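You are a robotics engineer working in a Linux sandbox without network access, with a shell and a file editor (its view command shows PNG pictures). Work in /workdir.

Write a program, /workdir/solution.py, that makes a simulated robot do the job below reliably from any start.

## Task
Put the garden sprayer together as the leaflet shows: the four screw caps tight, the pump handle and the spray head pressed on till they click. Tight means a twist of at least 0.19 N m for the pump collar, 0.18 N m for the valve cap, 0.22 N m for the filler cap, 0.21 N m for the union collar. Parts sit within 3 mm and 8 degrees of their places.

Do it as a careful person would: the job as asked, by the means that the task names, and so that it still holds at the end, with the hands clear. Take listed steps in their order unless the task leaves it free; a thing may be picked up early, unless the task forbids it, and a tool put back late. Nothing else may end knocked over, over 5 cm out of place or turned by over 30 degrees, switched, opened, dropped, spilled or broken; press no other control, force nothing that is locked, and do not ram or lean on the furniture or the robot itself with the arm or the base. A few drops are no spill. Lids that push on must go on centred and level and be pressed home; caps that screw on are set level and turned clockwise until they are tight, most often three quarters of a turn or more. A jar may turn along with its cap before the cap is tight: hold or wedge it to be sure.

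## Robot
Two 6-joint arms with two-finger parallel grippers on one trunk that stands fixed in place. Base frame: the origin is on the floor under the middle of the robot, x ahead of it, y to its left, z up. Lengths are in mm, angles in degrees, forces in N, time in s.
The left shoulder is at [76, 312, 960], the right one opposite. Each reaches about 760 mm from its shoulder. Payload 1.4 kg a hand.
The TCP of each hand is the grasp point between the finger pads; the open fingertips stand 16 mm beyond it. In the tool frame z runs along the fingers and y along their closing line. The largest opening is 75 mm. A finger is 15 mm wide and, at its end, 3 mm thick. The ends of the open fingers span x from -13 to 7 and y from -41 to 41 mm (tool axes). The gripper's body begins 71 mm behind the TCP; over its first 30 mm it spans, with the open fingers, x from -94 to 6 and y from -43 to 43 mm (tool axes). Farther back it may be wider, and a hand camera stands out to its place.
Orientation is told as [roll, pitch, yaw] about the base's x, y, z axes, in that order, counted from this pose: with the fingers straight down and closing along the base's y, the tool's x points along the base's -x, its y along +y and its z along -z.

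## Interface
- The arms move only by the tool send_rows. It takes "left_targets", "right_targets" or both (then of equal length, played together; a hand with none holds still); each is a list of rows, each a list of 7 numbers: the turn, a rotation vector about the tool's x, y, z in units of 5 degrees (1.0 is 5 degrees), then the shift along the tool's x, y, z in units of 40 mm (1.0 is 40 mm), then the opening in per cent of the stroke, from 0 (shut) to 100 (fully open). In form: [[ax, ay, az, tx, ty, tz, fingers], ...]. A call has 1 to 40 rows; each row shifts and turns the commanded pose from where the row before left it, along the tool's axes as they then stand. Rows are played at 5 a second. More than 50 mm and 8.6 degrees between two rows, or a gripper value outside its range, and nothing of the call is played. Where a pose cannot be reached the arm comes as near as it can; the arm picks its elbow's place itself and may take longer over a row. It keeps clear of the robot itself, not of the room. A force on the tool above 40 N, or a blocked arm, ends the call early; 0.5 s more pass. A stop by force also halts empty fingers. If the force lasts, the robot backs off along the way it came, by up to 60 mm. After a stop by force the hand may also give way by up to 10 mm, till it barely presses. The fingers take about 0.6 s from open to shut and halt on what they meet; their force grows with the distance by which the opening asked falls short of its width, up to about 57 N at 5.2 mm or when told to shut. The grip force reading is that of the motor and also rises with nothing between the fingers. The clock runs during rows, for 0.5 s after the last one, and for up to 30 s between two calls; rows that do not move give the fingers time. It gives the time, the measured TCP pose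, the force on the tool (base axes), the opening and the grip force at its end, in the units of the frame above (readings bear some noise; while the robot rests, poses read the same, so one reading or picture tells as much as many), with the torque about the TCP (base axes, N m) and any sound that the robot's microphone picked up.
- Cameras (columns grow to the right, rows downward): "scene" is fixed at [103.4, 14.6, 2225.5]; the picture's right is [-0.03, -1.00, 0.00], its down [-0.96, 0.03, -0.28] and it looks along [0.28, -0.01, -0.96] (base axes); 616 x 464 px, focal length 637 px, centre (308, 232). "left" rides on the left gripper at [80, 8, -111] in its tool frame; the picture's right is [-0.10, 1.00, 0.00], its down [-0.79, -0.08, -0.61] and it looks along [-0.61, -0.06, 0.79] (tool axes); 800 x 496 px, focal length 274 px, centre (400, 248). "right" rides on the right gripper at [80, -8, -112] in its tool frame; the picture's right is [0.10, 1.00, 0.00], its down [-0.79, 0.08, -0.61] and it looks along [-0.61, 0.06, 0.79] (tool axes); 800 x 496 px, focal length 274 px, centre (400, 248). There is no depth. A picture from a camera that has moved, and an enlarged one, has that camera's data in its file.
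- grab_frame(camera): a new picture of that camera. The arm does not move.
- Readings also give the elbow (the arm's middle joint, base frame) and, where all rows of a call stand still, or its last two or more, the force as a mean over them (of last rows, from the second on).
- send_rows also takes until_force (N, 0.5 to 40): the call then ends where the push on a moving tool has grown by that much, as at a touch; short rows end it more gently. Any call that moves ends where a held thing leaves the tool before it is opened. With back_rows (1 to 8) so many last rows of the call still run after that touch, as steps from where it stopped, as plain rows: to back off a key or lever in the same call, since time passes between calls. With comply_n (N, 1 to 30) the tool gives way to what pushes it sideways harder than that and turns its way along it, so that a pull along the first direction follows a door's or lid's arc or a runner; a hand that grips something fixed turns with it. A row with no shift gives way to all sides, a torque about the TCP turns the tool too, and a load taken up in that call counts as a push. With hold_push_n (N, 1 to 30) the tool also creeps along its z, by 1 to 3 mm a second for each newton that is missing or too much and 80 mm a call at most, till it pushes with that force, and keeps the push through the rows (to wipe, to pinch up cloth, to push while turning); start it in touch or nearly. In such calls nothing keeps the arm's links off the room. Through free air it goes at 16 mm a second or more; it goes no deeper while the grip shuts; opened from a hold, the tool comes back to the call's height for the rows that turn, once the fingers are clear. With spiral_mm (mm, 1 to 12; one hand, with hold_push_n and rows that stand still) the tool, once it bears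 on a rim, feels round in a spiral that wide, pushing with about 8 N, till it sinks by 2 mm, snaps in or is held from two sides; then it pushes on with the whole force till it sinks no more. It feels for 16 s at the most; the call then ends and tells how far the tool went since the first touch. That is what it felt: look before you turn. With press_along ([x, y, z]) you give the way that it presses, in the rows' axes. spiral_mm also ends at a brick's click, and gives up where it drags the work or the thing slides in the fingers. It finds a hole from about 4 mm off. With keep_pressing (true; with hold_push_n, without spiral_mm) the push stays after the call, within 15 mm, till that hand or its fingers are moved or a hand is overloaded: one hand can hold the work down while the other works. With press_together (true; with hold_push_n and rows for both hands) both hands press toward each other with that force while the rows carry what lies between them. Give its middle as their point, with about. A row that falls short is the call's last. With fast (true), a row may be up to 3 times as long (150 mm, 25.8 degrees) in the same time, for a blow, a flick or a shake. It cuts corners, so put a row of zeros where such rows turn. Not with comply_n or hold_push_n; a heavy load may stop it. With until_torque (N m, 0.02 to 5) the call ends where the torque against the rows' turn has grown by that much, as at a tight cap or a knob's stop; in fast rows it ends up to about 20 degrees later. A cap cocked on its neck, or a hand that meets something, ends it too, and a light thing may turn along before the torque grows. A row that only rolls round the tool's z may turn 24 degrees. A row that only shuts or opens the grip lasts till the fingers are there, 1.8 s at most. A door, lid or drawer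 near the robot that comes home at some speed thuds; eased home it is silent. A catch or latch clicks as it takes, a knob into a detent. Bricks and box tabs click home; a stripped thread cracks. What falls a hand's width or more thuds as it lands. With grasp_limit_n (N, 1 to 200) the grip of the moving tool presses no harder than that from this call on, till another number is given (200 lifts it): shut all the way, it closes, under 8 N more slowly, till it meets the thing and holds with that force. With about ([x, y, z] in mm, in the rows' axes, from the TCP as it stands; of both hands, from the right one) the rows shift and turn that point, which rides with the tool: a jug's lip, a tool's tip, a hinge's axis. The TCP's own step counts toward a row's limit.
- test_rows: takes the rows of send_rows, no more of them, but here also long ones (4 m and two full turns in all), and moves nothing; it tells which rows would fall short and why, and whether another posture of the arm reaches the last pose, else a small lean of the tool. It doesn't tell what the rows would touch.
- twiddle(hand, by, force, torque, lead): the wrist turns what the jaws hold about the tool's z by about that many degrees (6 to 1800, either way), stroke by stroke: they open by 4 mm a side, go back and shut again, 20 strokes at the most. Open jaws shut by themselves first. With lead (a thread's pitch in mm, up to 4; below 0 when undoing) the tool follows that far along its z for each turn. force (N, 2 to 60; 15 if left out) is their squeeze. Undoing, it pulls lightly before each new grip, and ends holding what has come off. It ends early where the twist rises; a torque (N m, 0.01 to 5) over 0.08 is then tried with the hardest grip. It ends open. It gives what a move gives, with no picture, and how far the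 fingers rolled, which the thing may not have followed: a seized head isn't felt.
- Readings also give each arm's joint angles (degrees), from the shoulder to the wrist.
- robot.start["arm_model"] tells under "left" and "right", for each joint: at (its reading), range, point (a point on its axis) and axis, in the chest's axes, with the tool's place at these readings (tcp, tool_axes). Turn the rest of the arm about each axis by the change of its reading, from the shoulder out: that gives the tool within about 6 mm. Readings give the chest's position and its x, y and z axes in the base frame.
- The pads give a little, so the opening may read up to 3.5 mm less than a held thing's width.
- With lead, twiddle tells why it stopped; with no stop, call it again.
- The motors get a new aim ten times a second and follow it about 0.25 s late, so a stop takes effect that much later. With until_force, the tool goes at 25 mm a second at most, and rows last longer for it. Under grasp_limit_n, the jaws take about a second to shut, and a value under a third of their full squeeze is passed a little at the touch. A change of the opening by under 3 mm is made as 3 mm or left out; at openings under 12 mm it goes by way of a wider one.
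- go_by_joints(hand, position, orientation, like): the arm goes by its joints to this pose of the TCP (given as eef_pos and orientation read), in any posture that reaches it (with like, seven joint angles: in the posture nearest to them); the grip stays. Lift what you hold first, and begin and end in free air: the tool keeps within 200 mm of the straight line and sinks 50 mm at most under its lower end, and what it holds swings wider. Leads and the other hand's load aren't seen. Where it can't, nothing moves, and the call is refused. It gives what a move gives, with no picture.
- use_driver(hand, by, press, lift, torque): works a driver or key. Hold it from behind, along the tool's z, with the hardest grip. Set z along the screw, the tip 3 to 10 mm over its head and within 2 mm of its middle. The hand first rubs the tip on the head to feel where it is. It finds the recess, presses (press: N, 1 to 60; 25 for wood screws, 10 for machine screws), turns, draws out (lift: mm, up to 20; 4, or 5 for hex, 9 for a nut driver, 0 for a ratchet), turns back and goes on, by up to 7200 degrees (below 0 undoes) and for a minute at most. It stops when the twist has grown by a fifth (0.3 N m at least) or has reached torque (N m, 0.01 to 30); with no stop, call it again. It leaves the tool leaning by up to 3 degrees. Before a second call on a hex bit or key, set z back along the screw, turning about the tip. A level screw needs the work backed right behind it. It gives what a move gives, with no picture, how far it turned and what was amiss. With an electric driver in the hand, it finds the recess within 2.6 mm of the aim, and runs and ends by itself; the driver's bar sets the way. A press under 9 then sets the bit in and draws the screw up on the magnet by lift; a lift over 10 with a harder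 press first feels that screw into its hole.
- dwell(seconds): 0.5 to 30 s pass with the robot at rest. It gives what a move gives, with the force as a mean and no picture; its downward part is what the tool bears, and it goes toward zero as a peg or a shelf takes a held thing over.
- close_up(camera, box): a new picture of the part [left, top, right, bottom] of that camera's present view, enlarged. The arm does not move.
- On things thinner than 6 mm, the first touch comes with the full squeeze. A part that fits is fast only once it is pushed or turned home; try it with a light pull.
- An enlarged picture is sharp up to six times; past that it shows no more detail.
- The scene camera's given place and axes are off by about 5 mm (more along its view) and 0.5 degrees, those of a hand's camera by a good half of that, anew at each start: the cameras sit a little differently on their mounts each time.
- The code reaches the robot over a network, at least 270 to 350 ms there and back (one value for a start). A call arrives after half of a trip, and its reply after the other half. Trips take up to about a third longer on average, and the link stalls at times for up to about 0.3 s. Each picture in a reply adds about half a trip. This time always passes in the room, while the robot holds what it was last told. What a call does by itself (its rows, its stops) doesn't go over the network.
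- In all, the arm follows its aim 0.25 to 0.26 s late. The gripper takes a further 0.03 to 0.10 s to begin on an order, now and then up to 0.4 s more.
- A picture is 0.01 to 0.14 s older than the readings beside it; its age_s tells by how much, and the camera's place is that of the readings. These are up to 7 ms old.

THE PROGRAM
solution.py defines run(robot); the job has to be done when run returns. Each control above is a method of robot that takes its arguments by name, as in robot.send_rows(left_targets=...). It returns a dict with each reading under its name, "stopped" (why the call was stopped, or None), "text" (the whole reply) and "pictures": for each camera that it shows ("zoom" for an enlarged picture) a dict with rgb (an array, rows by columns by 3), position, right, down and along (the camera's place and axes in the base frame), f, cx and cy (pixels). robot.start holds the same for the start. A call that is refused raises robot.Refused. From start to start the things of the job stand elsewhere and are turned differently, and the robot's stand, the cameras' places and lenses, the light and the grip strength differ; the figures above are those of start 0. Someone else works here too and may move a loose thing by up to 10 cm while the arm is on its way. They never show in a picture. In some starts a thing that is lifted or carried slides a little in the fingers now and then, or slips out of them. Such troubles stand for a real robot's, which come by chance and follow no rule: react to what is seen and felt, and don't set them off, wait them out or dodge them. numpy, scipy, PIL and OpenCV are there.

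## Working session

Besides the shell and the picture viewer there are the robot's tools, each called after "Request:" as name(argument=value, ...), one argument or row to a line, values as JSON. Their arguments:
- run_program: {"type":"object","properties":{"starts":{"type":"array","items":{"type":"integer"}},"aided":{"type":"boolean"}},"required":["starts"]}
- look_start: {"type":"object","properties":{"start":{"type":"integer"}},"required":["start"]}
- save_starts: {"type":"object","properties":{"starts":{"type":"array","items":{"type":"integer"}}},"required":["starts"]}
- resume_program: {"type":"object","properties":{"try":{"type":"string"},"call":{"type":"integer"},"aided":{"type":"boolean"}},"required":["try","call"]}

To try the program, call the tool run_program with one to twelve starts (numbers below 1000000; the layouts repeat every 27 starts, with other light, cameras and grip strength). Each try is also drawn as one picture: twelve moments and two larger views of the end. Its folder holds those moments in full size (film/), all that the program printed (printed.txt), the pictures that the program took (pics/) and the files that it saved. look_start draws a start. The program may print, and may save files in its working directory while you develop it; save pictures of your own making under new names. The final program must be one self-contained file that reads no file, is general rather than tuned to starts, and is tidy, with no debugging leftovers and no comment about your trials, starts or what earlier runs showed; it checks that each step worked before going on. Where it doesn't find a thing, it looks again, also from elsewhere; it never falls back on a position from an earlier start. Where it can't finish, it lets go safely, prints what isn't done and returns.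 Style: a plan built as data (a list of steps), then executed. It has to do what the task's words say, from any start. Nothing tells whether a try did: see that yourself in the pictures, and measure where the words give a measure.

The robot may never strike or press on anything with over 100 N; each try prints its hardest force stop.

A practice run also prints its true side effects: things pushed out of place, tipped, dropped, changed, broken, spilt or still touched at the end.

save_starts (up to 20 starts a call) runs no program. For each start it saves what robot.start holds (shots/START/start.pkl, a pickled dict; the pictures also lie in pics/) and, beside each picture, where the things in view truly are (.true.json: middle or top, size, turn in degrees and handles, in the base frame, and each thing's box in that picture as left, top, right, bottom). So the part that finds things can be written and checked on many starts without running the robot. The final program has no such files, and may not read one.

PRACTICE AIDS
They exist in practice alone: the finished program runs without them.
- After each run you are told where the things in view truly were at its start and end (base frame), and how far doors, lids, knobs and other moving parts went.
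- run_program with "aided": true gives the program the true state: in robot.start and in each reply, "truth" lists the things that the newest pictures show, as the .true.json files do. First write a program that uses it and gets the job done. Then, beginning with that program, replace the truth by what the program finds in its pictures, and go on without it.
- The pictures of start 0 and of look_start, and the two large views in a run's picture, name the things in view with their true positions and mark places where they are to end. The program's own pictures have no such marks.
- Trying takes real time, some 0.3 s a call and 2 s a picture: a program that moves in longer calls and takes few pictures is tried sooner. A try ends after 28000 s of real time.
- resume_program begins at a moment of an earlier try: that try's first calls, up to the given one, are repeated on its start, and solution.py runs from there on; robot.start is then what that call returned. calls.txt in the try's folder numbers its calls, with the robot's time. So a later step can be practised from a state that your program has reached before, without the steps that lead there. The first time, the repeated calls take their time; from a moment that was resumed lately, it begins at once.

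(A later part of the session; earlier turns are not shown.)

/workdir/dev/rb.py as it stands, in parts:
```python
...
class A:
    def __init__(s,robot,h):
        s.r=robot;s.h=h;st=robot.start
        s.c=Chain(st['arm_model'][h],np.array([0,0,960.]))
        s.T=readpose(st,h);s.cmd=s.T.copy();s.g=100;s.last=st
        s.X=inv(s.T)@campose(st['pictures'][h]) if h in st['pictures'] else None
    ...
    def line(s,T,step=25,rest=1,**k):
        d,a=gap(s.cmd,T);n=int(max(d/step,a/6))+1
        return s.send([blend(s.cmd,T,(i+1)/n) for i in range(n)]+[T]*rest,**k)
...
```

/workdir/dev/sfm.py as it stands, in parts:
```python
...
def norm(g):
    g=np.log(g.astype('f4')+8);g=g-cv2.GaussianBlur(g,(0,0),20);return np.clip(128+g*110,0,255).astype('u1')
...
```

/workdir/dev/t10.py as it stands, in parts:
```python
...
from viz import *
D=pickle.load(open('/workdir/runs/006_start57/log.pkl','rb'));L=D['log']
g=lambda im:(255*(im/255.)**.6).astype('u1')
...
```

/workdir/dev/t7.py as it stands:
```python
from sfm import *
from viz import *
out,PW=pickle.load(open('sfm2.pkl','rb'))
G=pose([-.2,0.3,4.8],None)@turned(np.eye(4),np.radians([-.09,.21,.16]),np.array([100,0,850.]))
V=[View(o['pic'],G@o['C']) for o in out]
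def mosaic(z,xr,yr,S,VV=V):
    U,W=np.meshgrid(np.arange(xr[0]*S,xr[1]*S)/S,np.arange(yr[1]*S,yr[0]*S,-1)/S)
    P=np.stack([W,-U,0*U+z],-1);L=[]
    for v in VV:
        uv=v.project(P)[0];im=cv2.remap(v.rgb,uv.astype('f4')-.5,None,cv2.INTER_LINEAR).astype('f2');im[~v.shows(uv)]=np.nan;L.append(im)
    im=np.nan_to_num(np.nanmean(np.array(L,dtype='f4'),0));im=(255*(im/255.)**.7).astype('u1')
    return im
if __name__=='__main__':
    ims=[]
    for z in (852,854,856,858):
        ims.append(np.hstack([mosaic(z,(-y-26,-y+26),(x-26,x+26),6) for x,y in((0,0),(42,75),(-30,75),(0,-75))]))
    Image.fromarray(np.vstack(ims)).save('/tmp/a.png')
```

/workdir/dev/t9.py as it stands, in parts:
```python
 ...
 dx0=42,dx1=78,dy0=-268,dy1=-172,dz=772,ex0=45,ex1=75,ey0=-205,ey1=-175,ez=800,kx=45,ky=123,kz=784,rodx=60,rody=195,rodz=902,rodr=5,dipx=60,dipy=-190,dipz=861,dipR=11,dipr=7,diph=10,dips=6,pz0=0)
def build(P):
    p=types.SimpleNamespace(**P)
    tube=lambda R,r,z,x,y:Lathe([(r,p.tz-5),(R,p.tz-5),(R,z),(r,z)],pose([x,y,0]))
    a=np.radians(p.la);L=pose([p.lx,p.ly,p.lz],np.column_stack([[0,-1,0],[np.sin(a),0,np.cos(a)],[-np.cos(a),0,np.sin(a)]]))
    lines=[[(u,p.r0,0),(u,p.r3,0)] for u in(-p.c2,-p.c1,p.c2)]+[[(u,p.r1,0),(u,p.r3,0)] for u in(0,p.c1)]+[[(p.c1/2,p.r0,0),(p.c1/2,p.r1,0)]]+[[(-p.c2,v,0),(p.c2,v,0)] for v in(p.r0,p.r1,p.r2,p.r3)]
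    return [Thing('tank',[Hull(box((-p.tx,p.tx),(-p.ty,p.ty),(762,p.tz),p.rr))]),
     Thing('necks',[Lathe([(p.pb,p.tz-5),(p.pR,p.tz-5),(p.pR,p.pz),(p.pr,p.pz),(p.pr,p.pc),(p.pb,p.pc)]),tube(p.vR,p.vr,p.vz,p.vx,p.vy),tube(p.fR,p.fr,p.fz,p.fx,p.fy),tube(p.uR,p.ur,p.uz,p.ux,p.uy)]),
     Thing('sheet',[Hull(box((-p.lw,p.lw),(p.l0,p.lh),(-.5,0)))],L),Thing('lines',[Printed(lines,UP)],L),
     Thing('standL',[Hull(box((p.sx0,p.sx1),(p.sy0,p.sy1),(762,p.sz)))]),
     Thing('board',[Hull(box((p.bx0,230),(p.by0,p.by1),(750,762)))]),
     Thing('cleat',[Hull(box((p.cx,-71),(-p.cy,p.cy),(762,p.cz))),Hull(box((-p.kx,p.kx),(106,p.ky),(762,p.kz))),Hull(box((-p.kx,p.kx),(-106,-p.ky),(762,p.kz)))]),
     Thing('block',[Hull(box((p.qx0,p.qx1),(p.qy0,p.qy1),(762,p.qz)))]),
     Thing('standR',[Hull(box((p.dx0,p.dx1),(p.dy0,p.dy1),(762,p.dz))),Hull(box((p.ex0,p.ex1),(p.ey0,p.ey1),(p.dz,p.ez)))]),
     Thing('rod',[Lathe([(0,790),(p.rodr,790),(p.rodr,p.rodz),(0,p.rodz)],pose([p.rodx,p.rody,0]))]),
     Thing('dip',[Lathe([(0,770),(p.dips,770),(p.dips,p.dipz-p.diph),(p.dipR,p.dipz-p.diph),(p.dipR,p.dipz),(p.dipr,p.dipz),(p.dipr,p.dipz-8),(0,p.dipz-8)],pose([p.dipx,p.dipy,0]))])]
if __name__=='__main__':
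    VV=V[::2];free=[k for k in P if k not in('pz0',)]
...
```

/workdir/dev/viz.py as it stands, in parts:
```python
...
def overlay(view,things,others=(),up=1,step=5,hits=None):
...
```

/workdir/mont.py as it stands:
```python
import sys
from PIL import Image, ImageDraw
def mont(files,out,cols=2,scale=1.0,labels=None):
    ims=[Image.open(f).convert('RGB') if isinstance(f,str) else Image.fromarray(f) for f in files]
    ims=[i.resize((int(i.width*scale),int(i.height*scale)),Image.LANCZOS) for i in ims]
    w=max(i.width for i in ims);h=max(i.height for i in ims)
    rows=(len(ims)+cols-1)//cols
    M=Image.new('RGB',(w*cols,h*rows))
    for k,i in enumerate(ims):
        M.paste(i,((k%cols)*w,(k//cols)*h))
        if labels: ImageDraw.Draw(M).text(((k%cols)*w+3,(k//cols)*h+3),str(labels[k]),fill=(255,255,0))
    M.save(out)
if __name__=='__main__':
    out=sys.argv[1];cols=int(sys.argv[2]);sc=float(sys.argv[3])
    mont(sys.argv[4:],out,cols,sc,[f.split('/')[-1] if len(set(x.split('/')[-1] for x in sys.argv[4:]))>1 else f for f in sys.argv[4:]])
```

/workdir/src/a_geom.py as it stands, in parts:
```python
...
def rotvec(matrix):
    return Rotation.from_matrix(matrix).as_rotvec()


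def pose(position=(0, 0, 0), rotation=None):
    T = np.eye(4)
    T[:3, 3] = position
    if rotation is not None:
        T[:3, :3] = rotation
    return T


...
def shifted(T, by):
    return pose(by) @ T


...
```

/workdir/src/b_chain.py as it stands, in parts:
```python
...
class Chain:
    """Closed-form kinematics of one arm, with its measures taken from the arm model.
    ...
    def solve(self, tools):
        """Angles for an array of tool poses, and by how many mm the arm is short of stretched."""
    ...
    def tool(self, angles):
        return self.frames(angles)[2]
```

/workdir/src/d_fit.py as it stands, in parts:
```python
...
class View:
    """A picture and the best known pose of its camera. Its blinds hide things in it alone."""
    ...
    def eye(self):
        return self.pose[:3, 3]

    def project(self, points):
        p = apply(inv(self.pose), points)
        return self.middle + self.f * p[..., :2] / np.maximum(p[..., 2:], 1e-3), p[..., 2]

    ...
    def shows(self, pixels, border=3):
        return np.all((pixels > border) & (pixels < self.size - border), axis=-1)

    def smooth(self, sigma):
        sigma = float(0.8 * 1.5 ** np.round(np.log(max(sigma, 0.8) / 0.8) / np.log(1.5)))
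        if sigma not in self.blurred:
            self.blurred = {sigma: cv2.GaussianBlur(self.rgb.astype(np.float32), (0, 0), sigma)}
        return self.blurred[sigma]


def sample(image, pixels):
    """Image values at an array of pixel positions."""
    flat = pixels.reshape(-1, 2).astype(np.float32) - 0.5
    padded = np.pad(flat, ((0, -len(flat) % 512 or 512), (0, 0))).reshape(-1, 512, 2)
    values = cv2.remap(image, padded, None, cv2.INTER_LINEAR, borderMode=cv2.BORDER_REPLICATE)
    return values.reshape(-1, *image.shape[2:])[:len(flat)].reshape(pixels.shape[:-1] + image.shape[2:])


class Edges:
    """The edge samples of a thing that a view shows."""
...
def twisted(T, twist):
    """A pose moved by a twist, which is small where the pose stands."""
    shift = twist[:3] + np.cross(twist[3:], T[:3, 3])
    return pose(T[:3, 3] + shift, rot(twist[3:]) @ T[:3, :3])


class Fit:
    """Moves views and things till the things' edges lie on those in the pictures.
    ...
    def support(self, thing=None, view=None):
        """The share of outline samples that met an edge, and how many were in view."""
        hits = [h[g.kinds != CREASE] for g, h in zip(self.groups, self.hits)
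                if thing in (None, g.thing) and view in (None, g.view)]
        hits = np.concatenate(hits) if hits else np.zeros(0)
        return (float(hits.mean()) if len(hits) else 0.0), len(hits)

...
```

View /tmp/a.png

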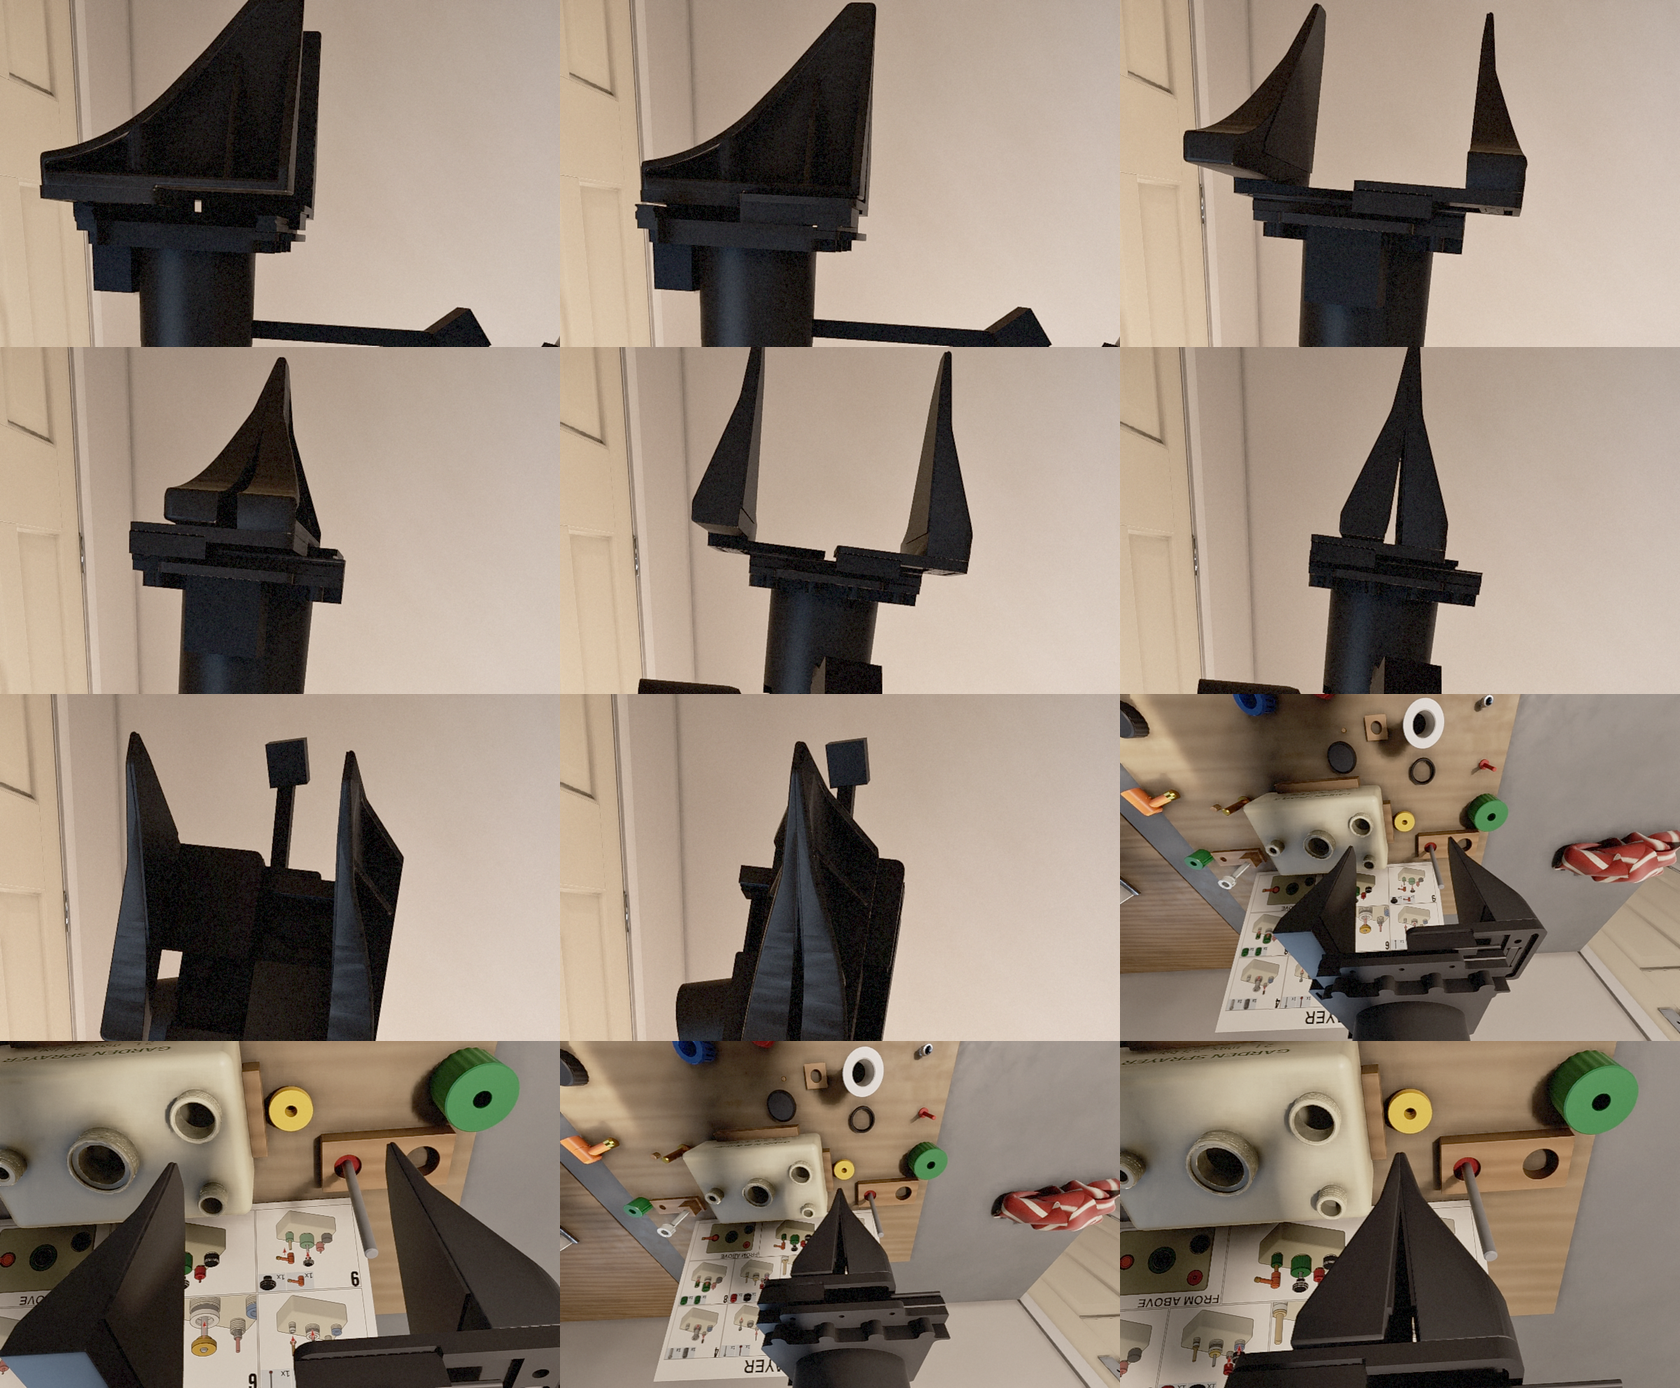

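```bash
cd /workdir && cat > src/f_calib.py <<'E'
from d_fit import *

# --------------------------------------------------------------------------------------
# Where an arm truly is. The bench's frame has the base's axes and its origin under the tank.
# --------------------------------------------------------------------------------------


def twist_between(A, B):
    """The twist that takes pose A to B, as a shift of its origin and a turn."""
    return np.concatenate([B[..., :3, 3] - A[..., :3, 3],
                           rotvec(B[..., :3, :3] @ np.swapaxes(A[..., :3, :3], -1, -2))], -1)


def about_origin(point):
    """Turns a shift of the point and a turn about it into a twist."""
    change = np.eye(6)
    change[:3, 3:] = np.cross(point, np.eye(3)).T
    return change


class Calibration:
    """An arm's joint offsets, its place at the bench and its camera's place on the hand.

    They are learnt from the pictures in which the bench has been found.
    """

    SPREAD = np.array([0.8, 0.8, 1.0, 4.0, 2.0, 2.0] + [12.0] * 3 + [2.0] * 3 + [0.3] * 3)
    SCATTER = np.array([0.6] * 3 + [np.radians(0.12)] * 3)

    def __init__(self, chain, mount, bench):
        self.chain, self.given_mount, self.bench = chain, mount, np.asarray(bench, float)
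        self.values, self.spread = np.zeros(15), np.diag(self.SPREAD ** 2)
        self.sights, self.mount_sights = [], []

    def mount(self, values=None):
        values = self.values if values is None else values
        return self.given_mount @ pose(values[9:12], rot(np.radians(values[12:])))

    def true_tool(self, angles, values=None):
        values = self.values if values is None else values
        return shifted(self.chain.tool(angles + values[:6]), values[6:9] - self.bench)

    def camera(self, angles, values=None):
        return self.true_tool(angles, values) @ self.mount(values)

    def postures(self, tools):
        """The angles that the motors read at true tool poses, and the slack that is left."""
        angles, spare = self.chain.solve(shifted(tools, self.bench - self.values[6:9]))
        angles = angles - self.values[:6]
        limits = self.chain.limits
        room = np.minimum(angles - limits[:, 0], limits[:, 1] - angles).min(axis=1)
        return angles, np.minimum(room, spare)

    def linearised(self, place):
        now = place(self.values)
        return now, np.stack([twist_between(now, place(self.values + 0.01 * way)) / 0.01
                              for way in np.eye(15)], -1)

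    def doubt(self, angles):
        """The ways in which the camera may be off at a posture."""
        now, slopes = self.linearised(lambda values: self.camera(angles, values))
        spread = slopes @ self.spread @ slopes.T + np.diag(self.SCATTER ** 2)
        return about_origin(now[:3, 3]) @ np.linalg.cholesky(spread)

    def learn(self, angles, camera, knowledge):
        """Takes in a camera's pose, known by the given inverse covariance."""
        knowledge = np.linalg.solve(np.eye(6) + knowledge * self.SCATTER ** 2, knowledge)
        self.sights.append((angles, camera, knowledge))
        self.update()

    def learn_mount(self, mount, knowledge):
        self.mount_sights.append((mount, knowledge))
        self.update()

    def update(self):
        for _ in range(3):
            normal, pull = np.diag(self.SPREAD ** -2.0), -self.values / self.SPREAD ** 2
            terms = [(*self.linearised(self.mount), *sight) for sight in self.mount_sights]
            if self.sights:
                angles, cameras, knowledge = (np.array(column) for column in zip(*self.sights))
                terms += zip(*self.linearised(lambda v: self.camera(angles, v)), cameras, knowledge)
            for now, slopes, seen, knowledge in terms:
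                miss = twist_between(now, seen)
                knowledge = knowledge / (1 + max(0.0, miss @ knowledge @ miss - 15) / 30)
                normal += slopes.T @ knowledge @ slopes
                pull += slopes.T @ knowledge @ miss
            self.spread = np.linalg.inv(normal)
            self.values = self.values + self.spread @ pull
E
python - <<'E'
import re
s=open('/workdir/src/d_fit.py').read()
s+='''
    def knowledge(self, member):
        """The inverse covariance, from the pictures alone, of a member that is free in all ways."""
        ways = self.ways[member]
        used = np.abs(ways).sum(0) > 0
        ways = np.vstack([ways[:3] + np.cross(ways[3:].T, member.pose[:3, 3]).T, ways[3:]])[:, used]
        back = np.linalg.inv(ways)
        return back.T @ (np.linalg.inv(self.spread[np.ix_(used, used)]) - np.eye(6)) @ back


def likeness(view, edges, moves, blur):
    """How well the edges lie on the picture's after each of an array of rigid moves."""
    image = view.smooth(blur)
    scale = 2.5 * blur / (image.mean(2) + 25)
    dx, dy = (cv2.Sobel(image, -1, *order, ksize=1) / 2 for order in ((1, 0), (0, 1)))
    xx, yy, xy = (dx * dx).sum(2), (dy * dy).sum(2), (dx * dy).sum(2)
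    size = np.sqrt(xx + yy) + 1e-6
    strength = size * scale / (size * scale + 0.15)
    field = np.dstack([xx - yy, 2 * xy]) * (strength / size ** 2)[..., None]
    points, across = (np.concatenate([getattr(e, name) for e in edges]) for name in ("points", "across"))
    doubled = np.column_stack([across[:, 0] ** 2 - across[:, 1] ** 2, 2 * across[:, 0] * across[:, 1]])
    scores = []
    for batch in np.array_split(moves, 1 + len(moves) * len(points) // 200000):
        pixels = view.project(points @ np.swapaxes(batch[:, :3, :3], 1, 2) + batch[:, None, :3, 3])[0]
        found = np.sum(sample(field.astype(np.float32), pixels) * doubled, 2)
        scores.append(np.mean(found * view.shows(pixels), 1))
    return np.concatenate(scores)


def moves_of(twists_, centre):
    """Rigid moves for an array of twists that are small at the centre."""
    moves = np.tile(np.eye(4), (len(twists_), 1, 1))
    moves[:, :3, :3] = rot(twists_[:, 3:])
    moves[:, :3, 3] = centre + twists_[:, :3] + np.cross(twists_[:, 3:], centre) - moves[:, :3, :3] @ centre
    return moves
'''
open('/workdir/src/d_fit.py','w').write(s)
E
cd dev && cat > t11.py <<'E'
import warnings;warnings.simplefilter('ignore')
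from rb import *
from viz import *
from f_calib import *
import types
src=open('t9.py').read();exec(src[src.index('def build'):src.index("if __name__")])
P=pickle.load(open('P9.pkl','rb'));bench=build(P)
D=pickle.load(open('/workdir/runs/006_start57/log.pkl','rb'));L=D['log'];tank=D['tank']*[1,1,0]
def search(view,ways,things):
    C0=view.pose;rng=np.random.default_rng(0)
    edges=[Edges(view,t,things,14) for t in things]
    z=rng.normal(size=(3000,6))*1.1
    for blur,keep,jit in((9,60,.25),(4,20,.12),(2.5,4,0)):
        s=likeness(view,edges,moves_of(-z@ways.T,view.eye),blur)-0.002*(z**2).sum(1)
        z=z[np.argsort(-s)[:keep]]
        if jit: z=np.vstack([z]+[z+rng.normal(size=z.shape)*jit*rng.uniform(0,1,(len(z),1)) for _ in range(1500//keep)])
    best=None
    for k in z[:2]:
        view.pose=twisted(C0,ways@k)
        Fit([view],things,[([view],ways*.5)],(12,6,3))
        f=Fit([view],things,[([view],ways)],(2,1.2))
        if best is None or f.support()[0]>best[0].support()[0]: best=f,view.pose
    view.pose=best[1];return best[0]
cal={}
ims=[]
for i in list(range(0,6))+list(range(37,42)):
    l=L[i];h=l['h']
    if h not in cal: cal[h]=Calibration(Chain(D['start']['arm_model'][h],np.array([0,0,960.])),l['X'],tank)
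    c=cal[h];q=c.chain.angles(l['T']);v=View(l['pics'][0],c.camera(q));C0=v.pose;t=time.time()
    f=search(v,c.doubt(q),bench)
    print(i,h,f.support(),gap(C0,v.pose),round(time.time()-t,2))
    c.learn(q,v.pose,f.knowledge(v));print('   ',c.values)
    ims.append(overlay(v,bench))
mont(ims,'/tmp/a.png',3,.7)
E
python t11.py
```

```text
0 left (0.7322467986030268, 859) (21.862946223931083, 6.556985191558316) 0.87
    [ 0.15  0.2   0.23  4.77 -0.38  1.84 12.35  1.68  2.12  0.2   0.06  0.29  0.02 -0.03  0.02]
1 left (0.6676258992805756, 695) (4.782333603629743, 0.5424684230744911) 0.76
    [ 0.25  1.27 -0.    4.14 -0.35  1.57 13.04  5.72  7.23 -0.74  0.69 -2.01 -0.15 -0.06  0.04]
2 left (0.7594278283485045, 769) (1.86691406069268, 0.39939760727846435) 0.71
    [ 0.14  0.81 -0.16  4.78 -0.55  1.43 16.57  4.04  4.16 -0.91 -0.03 -3.85 -0.22  0.11  0.18]
3 left (0.7734056987788331, 737) (1.9361190036149503, 0.5050100084194367) 0.72
    [ 0.2   0.64  0.12  4.46 -0.52  1.44 16.46  4.56  4.15 -1.33  0.84 -3.74 -0.04  0.06  0.16]
4 left (0.8018134715025906, 772) (1.580369205577131, 0.21978954480037596) 0.77
    [ 0.12  0.27  0.11  4.88 -0.56  1.38 18.36  3.51  0.56 -1.01  1.56 -4.8  -0.01  0.12  0.19]
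5 left (0.7496962332928311, 823) (2.0445259863040883, 0.3097132429411375) 0.78
    [-0.05  0.14  0.14  5.03 -0.53  1.24 19.92  3.58  0.3  -1.43  1.17 -5.08 -0.03  0.16  0.24]
37 right (0.7443946188340808, 892) (5.764477370926231, 3.45579906181615) 0.76
    [-0.24  0.09  0.05  1.75 -0.61  1.67  3.67  2.62  2.11 -0.11  0.06  0.06  0.01 -0.04  0.02]
38 right (0.7085271317829457, 645) (3.2010359812725406, 0.48779430428639897) 0.7
    [-0.64 -0.13  0.28  1.91 -0.25  1.23  4.49  2.72  0.93  0.03  1.26  2.19  0.26  0.06  0.08]
39 right (0.7126436781609196, 696) (1.1195575763353574, 0.39633150795601535) 0.73
    [-0.58  0.01  0.32  1.55 -0.32  1.32  3.15  2.27  1.95 -0.49  1.22  2.05  0.3   0.14  0.17]
40 right (0.7110311750599521, 834) (0.8923840066754571, 0.12185368579240535) 0.77
    [-0.42  0.04  0.59  1.19 -0.34  1.45  3.19  1.03  2.87 -0.39  1.72  1.98  0.31  0.09  0.13]
41 right (0.7655086848635235, 806) (1.8042657680613212, 0.30322511785859596) 0.74
    [-0.09  0.19  0.21  1.34 -0.42  1.73  3.77 -1.26  1.41  0.08  2.49  1.85  0.33  0.01  0.05]
```

View /tmp/a.png

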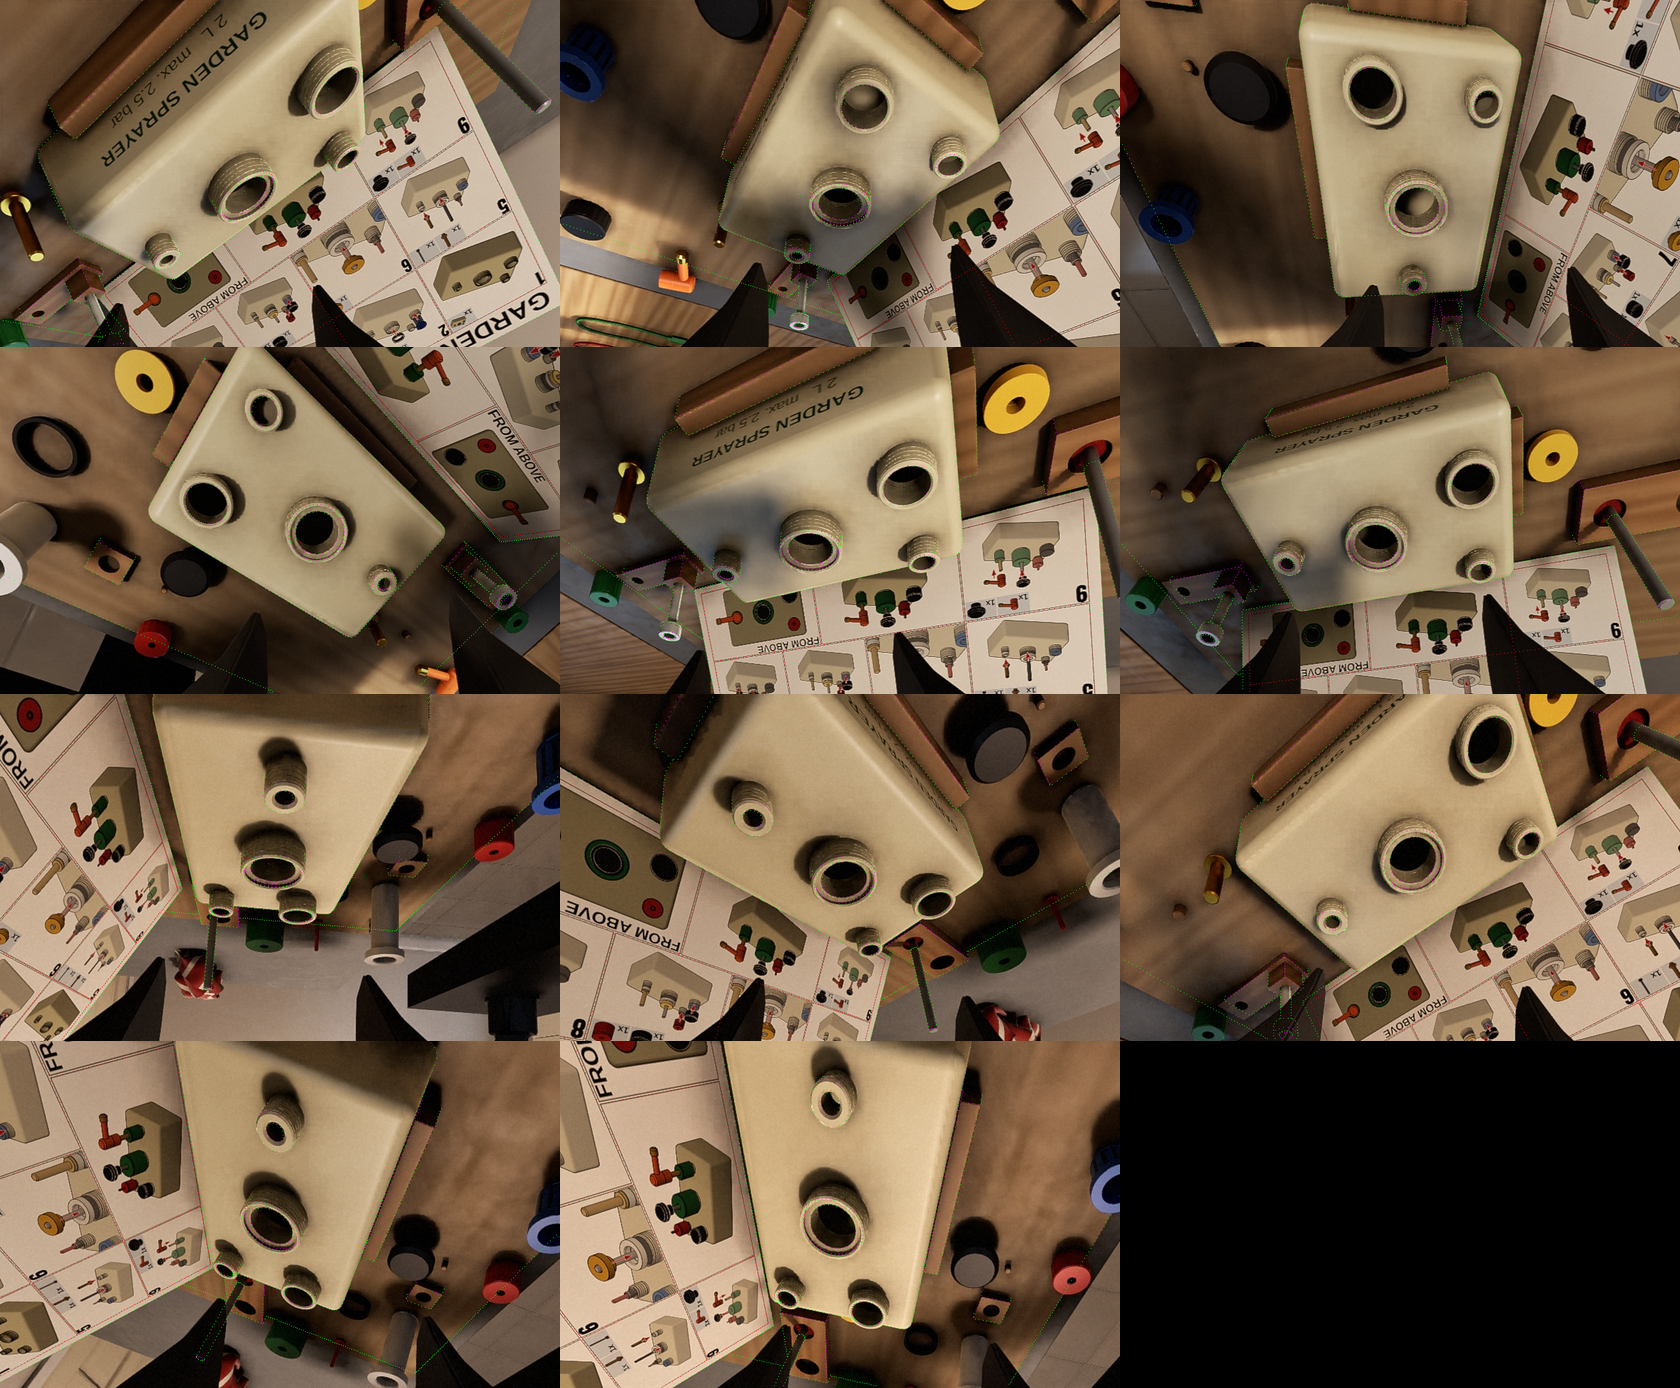

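```bash
cd /workdir/dev && cat >> t11.py <<'E'
for rnd in range(2):
  for i,l in enumerate(L[:66]):
    if l['tag']=='tank':continue
    c=cal[l['h']];q=c.chain.angles(l['T']);v=View(l['pics'][0],c.camera(q));C0=v.pose
    f=Fit([v],bench,[([v],c.doubt(q))],(5,2.5,1.5),step=5)
    if rnd==0: c.learn(q,v.pose,f.knowledge(v))
    else: print(i,np.round(f.support(),2),np.round(gap(C0,v.pose),2),end=' | ');l['C']=v.pose
for i,l in enumerate(L):
    c=cal[l['h']];l['q']=c.chain.angles(l['T']);l.setdefault('C',c.camera(l['q']))
for h in cal: print(h,cal[h].values)
pickle.dump((L,cal,D['start']),open('L6.pkl','wb'))
E
python t11.py | tail -3; cat > t12.py <<'E'
from rb import *
from viz import *
from f_calib import *
L,cal,st=pickle.load(open('L6.pkl','rb'))
VV=[View(l['pics'][0],l['C']) for l in L[:66]]
def mosaic(z,xr,yr,S,VV):
    U,W=np.meshgrid(np.arange(-yr[1]*S,-yr[0]*S)/S,np.arange(xr[1]*S,xr[0]*S,-1)/S)
    P=np.stack([W,-U,0*U+z],-1);Ls=[]
    for v in VV:
        uv,d=v.project(P);im=cv2.remap(v.rgb,uv.astype('f4')-.5,None,cv2.INTER_LINEAR).astype('f2')
        el=(v.eye[2]-z)/np.linalg.norm(P-v.eye,axis=-1)
        im[~v.shows(uv)|(d<10)|(el<.35)|(uv[...,1]>260)]=np.nan;Ls.append(im)
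    im=np.nan_to_num(np.nanmean(np.array(Ls,dtype='f4'),0));im=(255*(im/255.)**.7).astype('u1')
    for x in range(-300,400,50):
        Y=int((xr[1]-x)*S);cv2.line(im,(0,Y),(12,Y),(255,255,0));cv2.putText(im,str(x),(14,Y+4),0,.4,(255,255,0))
    for y in range(-400,400,50):
        X=int((yr[1]-y)*S);cv2.line(im,(X,0),(X,12),(255,255,0));cv2.putText(im,str(y),(X-12,24),0,.4,(255,255,0))
    return im
import warnings;warnings.simplefilter('ignore')
Image.fromarray(mosaic(762,(-260,330),(-360,380),1.6,VV)).save('/tmp/a.png')
E
python t12.py
```

```text
    [-0.09  0.19  0.21  1.34 -0.42  1.73  3.77 -1.26  1.41  0.08  2.49  1.85  0.33  0.01  0.05]
6 [  0.51 708.  ] [1.18 0.27] | 7 [  0.5 852. ] [0.89 0.51] | 8 [  0.53 544.  ] [0.72 0.25] | 9 [  0.44 751.  ] [1.65 0.3 ] | 10 [  0.54 796.  ] [0.31 0.22] | 11 [  0.41 844.  ] [0.9  0.35] | 12 [  0.58 867.  ] [1.02 0.53] | 13 [  0.56 961.  ] [1.44 0.4 ] | 14 [  0.71 424.  ] [1.42 0.26] | 15 [  0.39 830.  ] [0.86 0.51] | 16 [  0.5 912. ] [0.91 0.21] | 17 [  0.66 603.  ] [0.67 0.24] | 18 [  0.45 663.  ] [2.54 0.24] | 19 [  0.38 774.  ] [1.15 0.33] | 20 [  0.38 742.  ] [1.3  0.45] | 21 [  0.41 635.  ] [2.04 0.4 ] | 22 [  0.49 750.  ] [1.19 0.37] | 23 [ 0.35 55.  ] [1.77 0.27] | 24 [  0.57 601.  ] [1.09 0.54] | 25 [  0.51 729.  ] [0.82 0.42] | 26 [  0.73 314.  ] [1.15 0.21] | 27 [  0.54 704.  ] [1.29 0.23] | 28 [  0.61 395.  ] [1.17 0.5 ] | 29 [  0.44 582.  ] [2.5 0.2] | 30 [  0.52 200.  ] [1.55 0.33] | 31 [  0.58 898.  ] [1.   0.47] | 32 [  0.64 758.  ] [1.18 0.1 ] | 33 [  0.66 655.  ] [2.  0.4] | 34 [  0.61 886.  ] [1.72 0.34] | 35 [  0.61 982.  ] [0.66 0.13] | 36 [  0.69 545.  ] [0.7  0.42] | 42 [  0.49 582.  ] [0.44 0.11] | 43 [  0.65 255.  ] [0.91 0.43] | 44 [  0.33 841.  ] [1.26 0.38] | 45 [  0.6 741. ] [1.15 0.29] | 46 [  0.64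 686.  ] [0.61 0.15] | 47 [   0.61 1017.  ] [0.74 0.07] | 48 [  0.53 731.  ] [1.62 0.28] | 49 [  0.61 774.  ] [1.17 0.12] | 50 [  0.52 499.  ] [0.97 0.22] | 51 [  0.45 603.  ] [2.25 0.31] | 52 [  0.43 620.  ] [1.22 0.32] | 53 [  0.44 711.  ] [1.67 0.11] | 54 [  0.53 636.  ] [3.11 0.69] | 55 [  0.49 686.  ] [0.33 0.43] | 56 [  0.68 239.  ] [1.21 0.37] | 57 [  0.64 364.  ] [0.58 0.24] | 58 [  0.41 736.  ] [1.62 0.37] | 59 [  0.48 167.  ] [1.57 0.44] | 60 [  0.56 902.  ] [2.23 0.55] | 61 [  0.65 845.  ] [1.57 0.18] | 62 [  0.6 920. ] [1.09 0.37] | 63 [  0.62 886.  ] [2.3  0.57] | 64 [  0.65 785.  ] [0.92 0.09] | 65 [   0.64 1124.  ] [1.09 0.31] | left [ 0.07 -0.34  0.29  5.21 -0.79  1.29 21.88  2.21 -3.58 -0.9   2.27 -6.38 -0.    0.18  0.23]
right [ 0.17  0.29 -0.21  1.63 -0.31  1.98  5.99 -3.04  1.    0.54  1.93  1.73  0.29 -0.02  0.  ]
```

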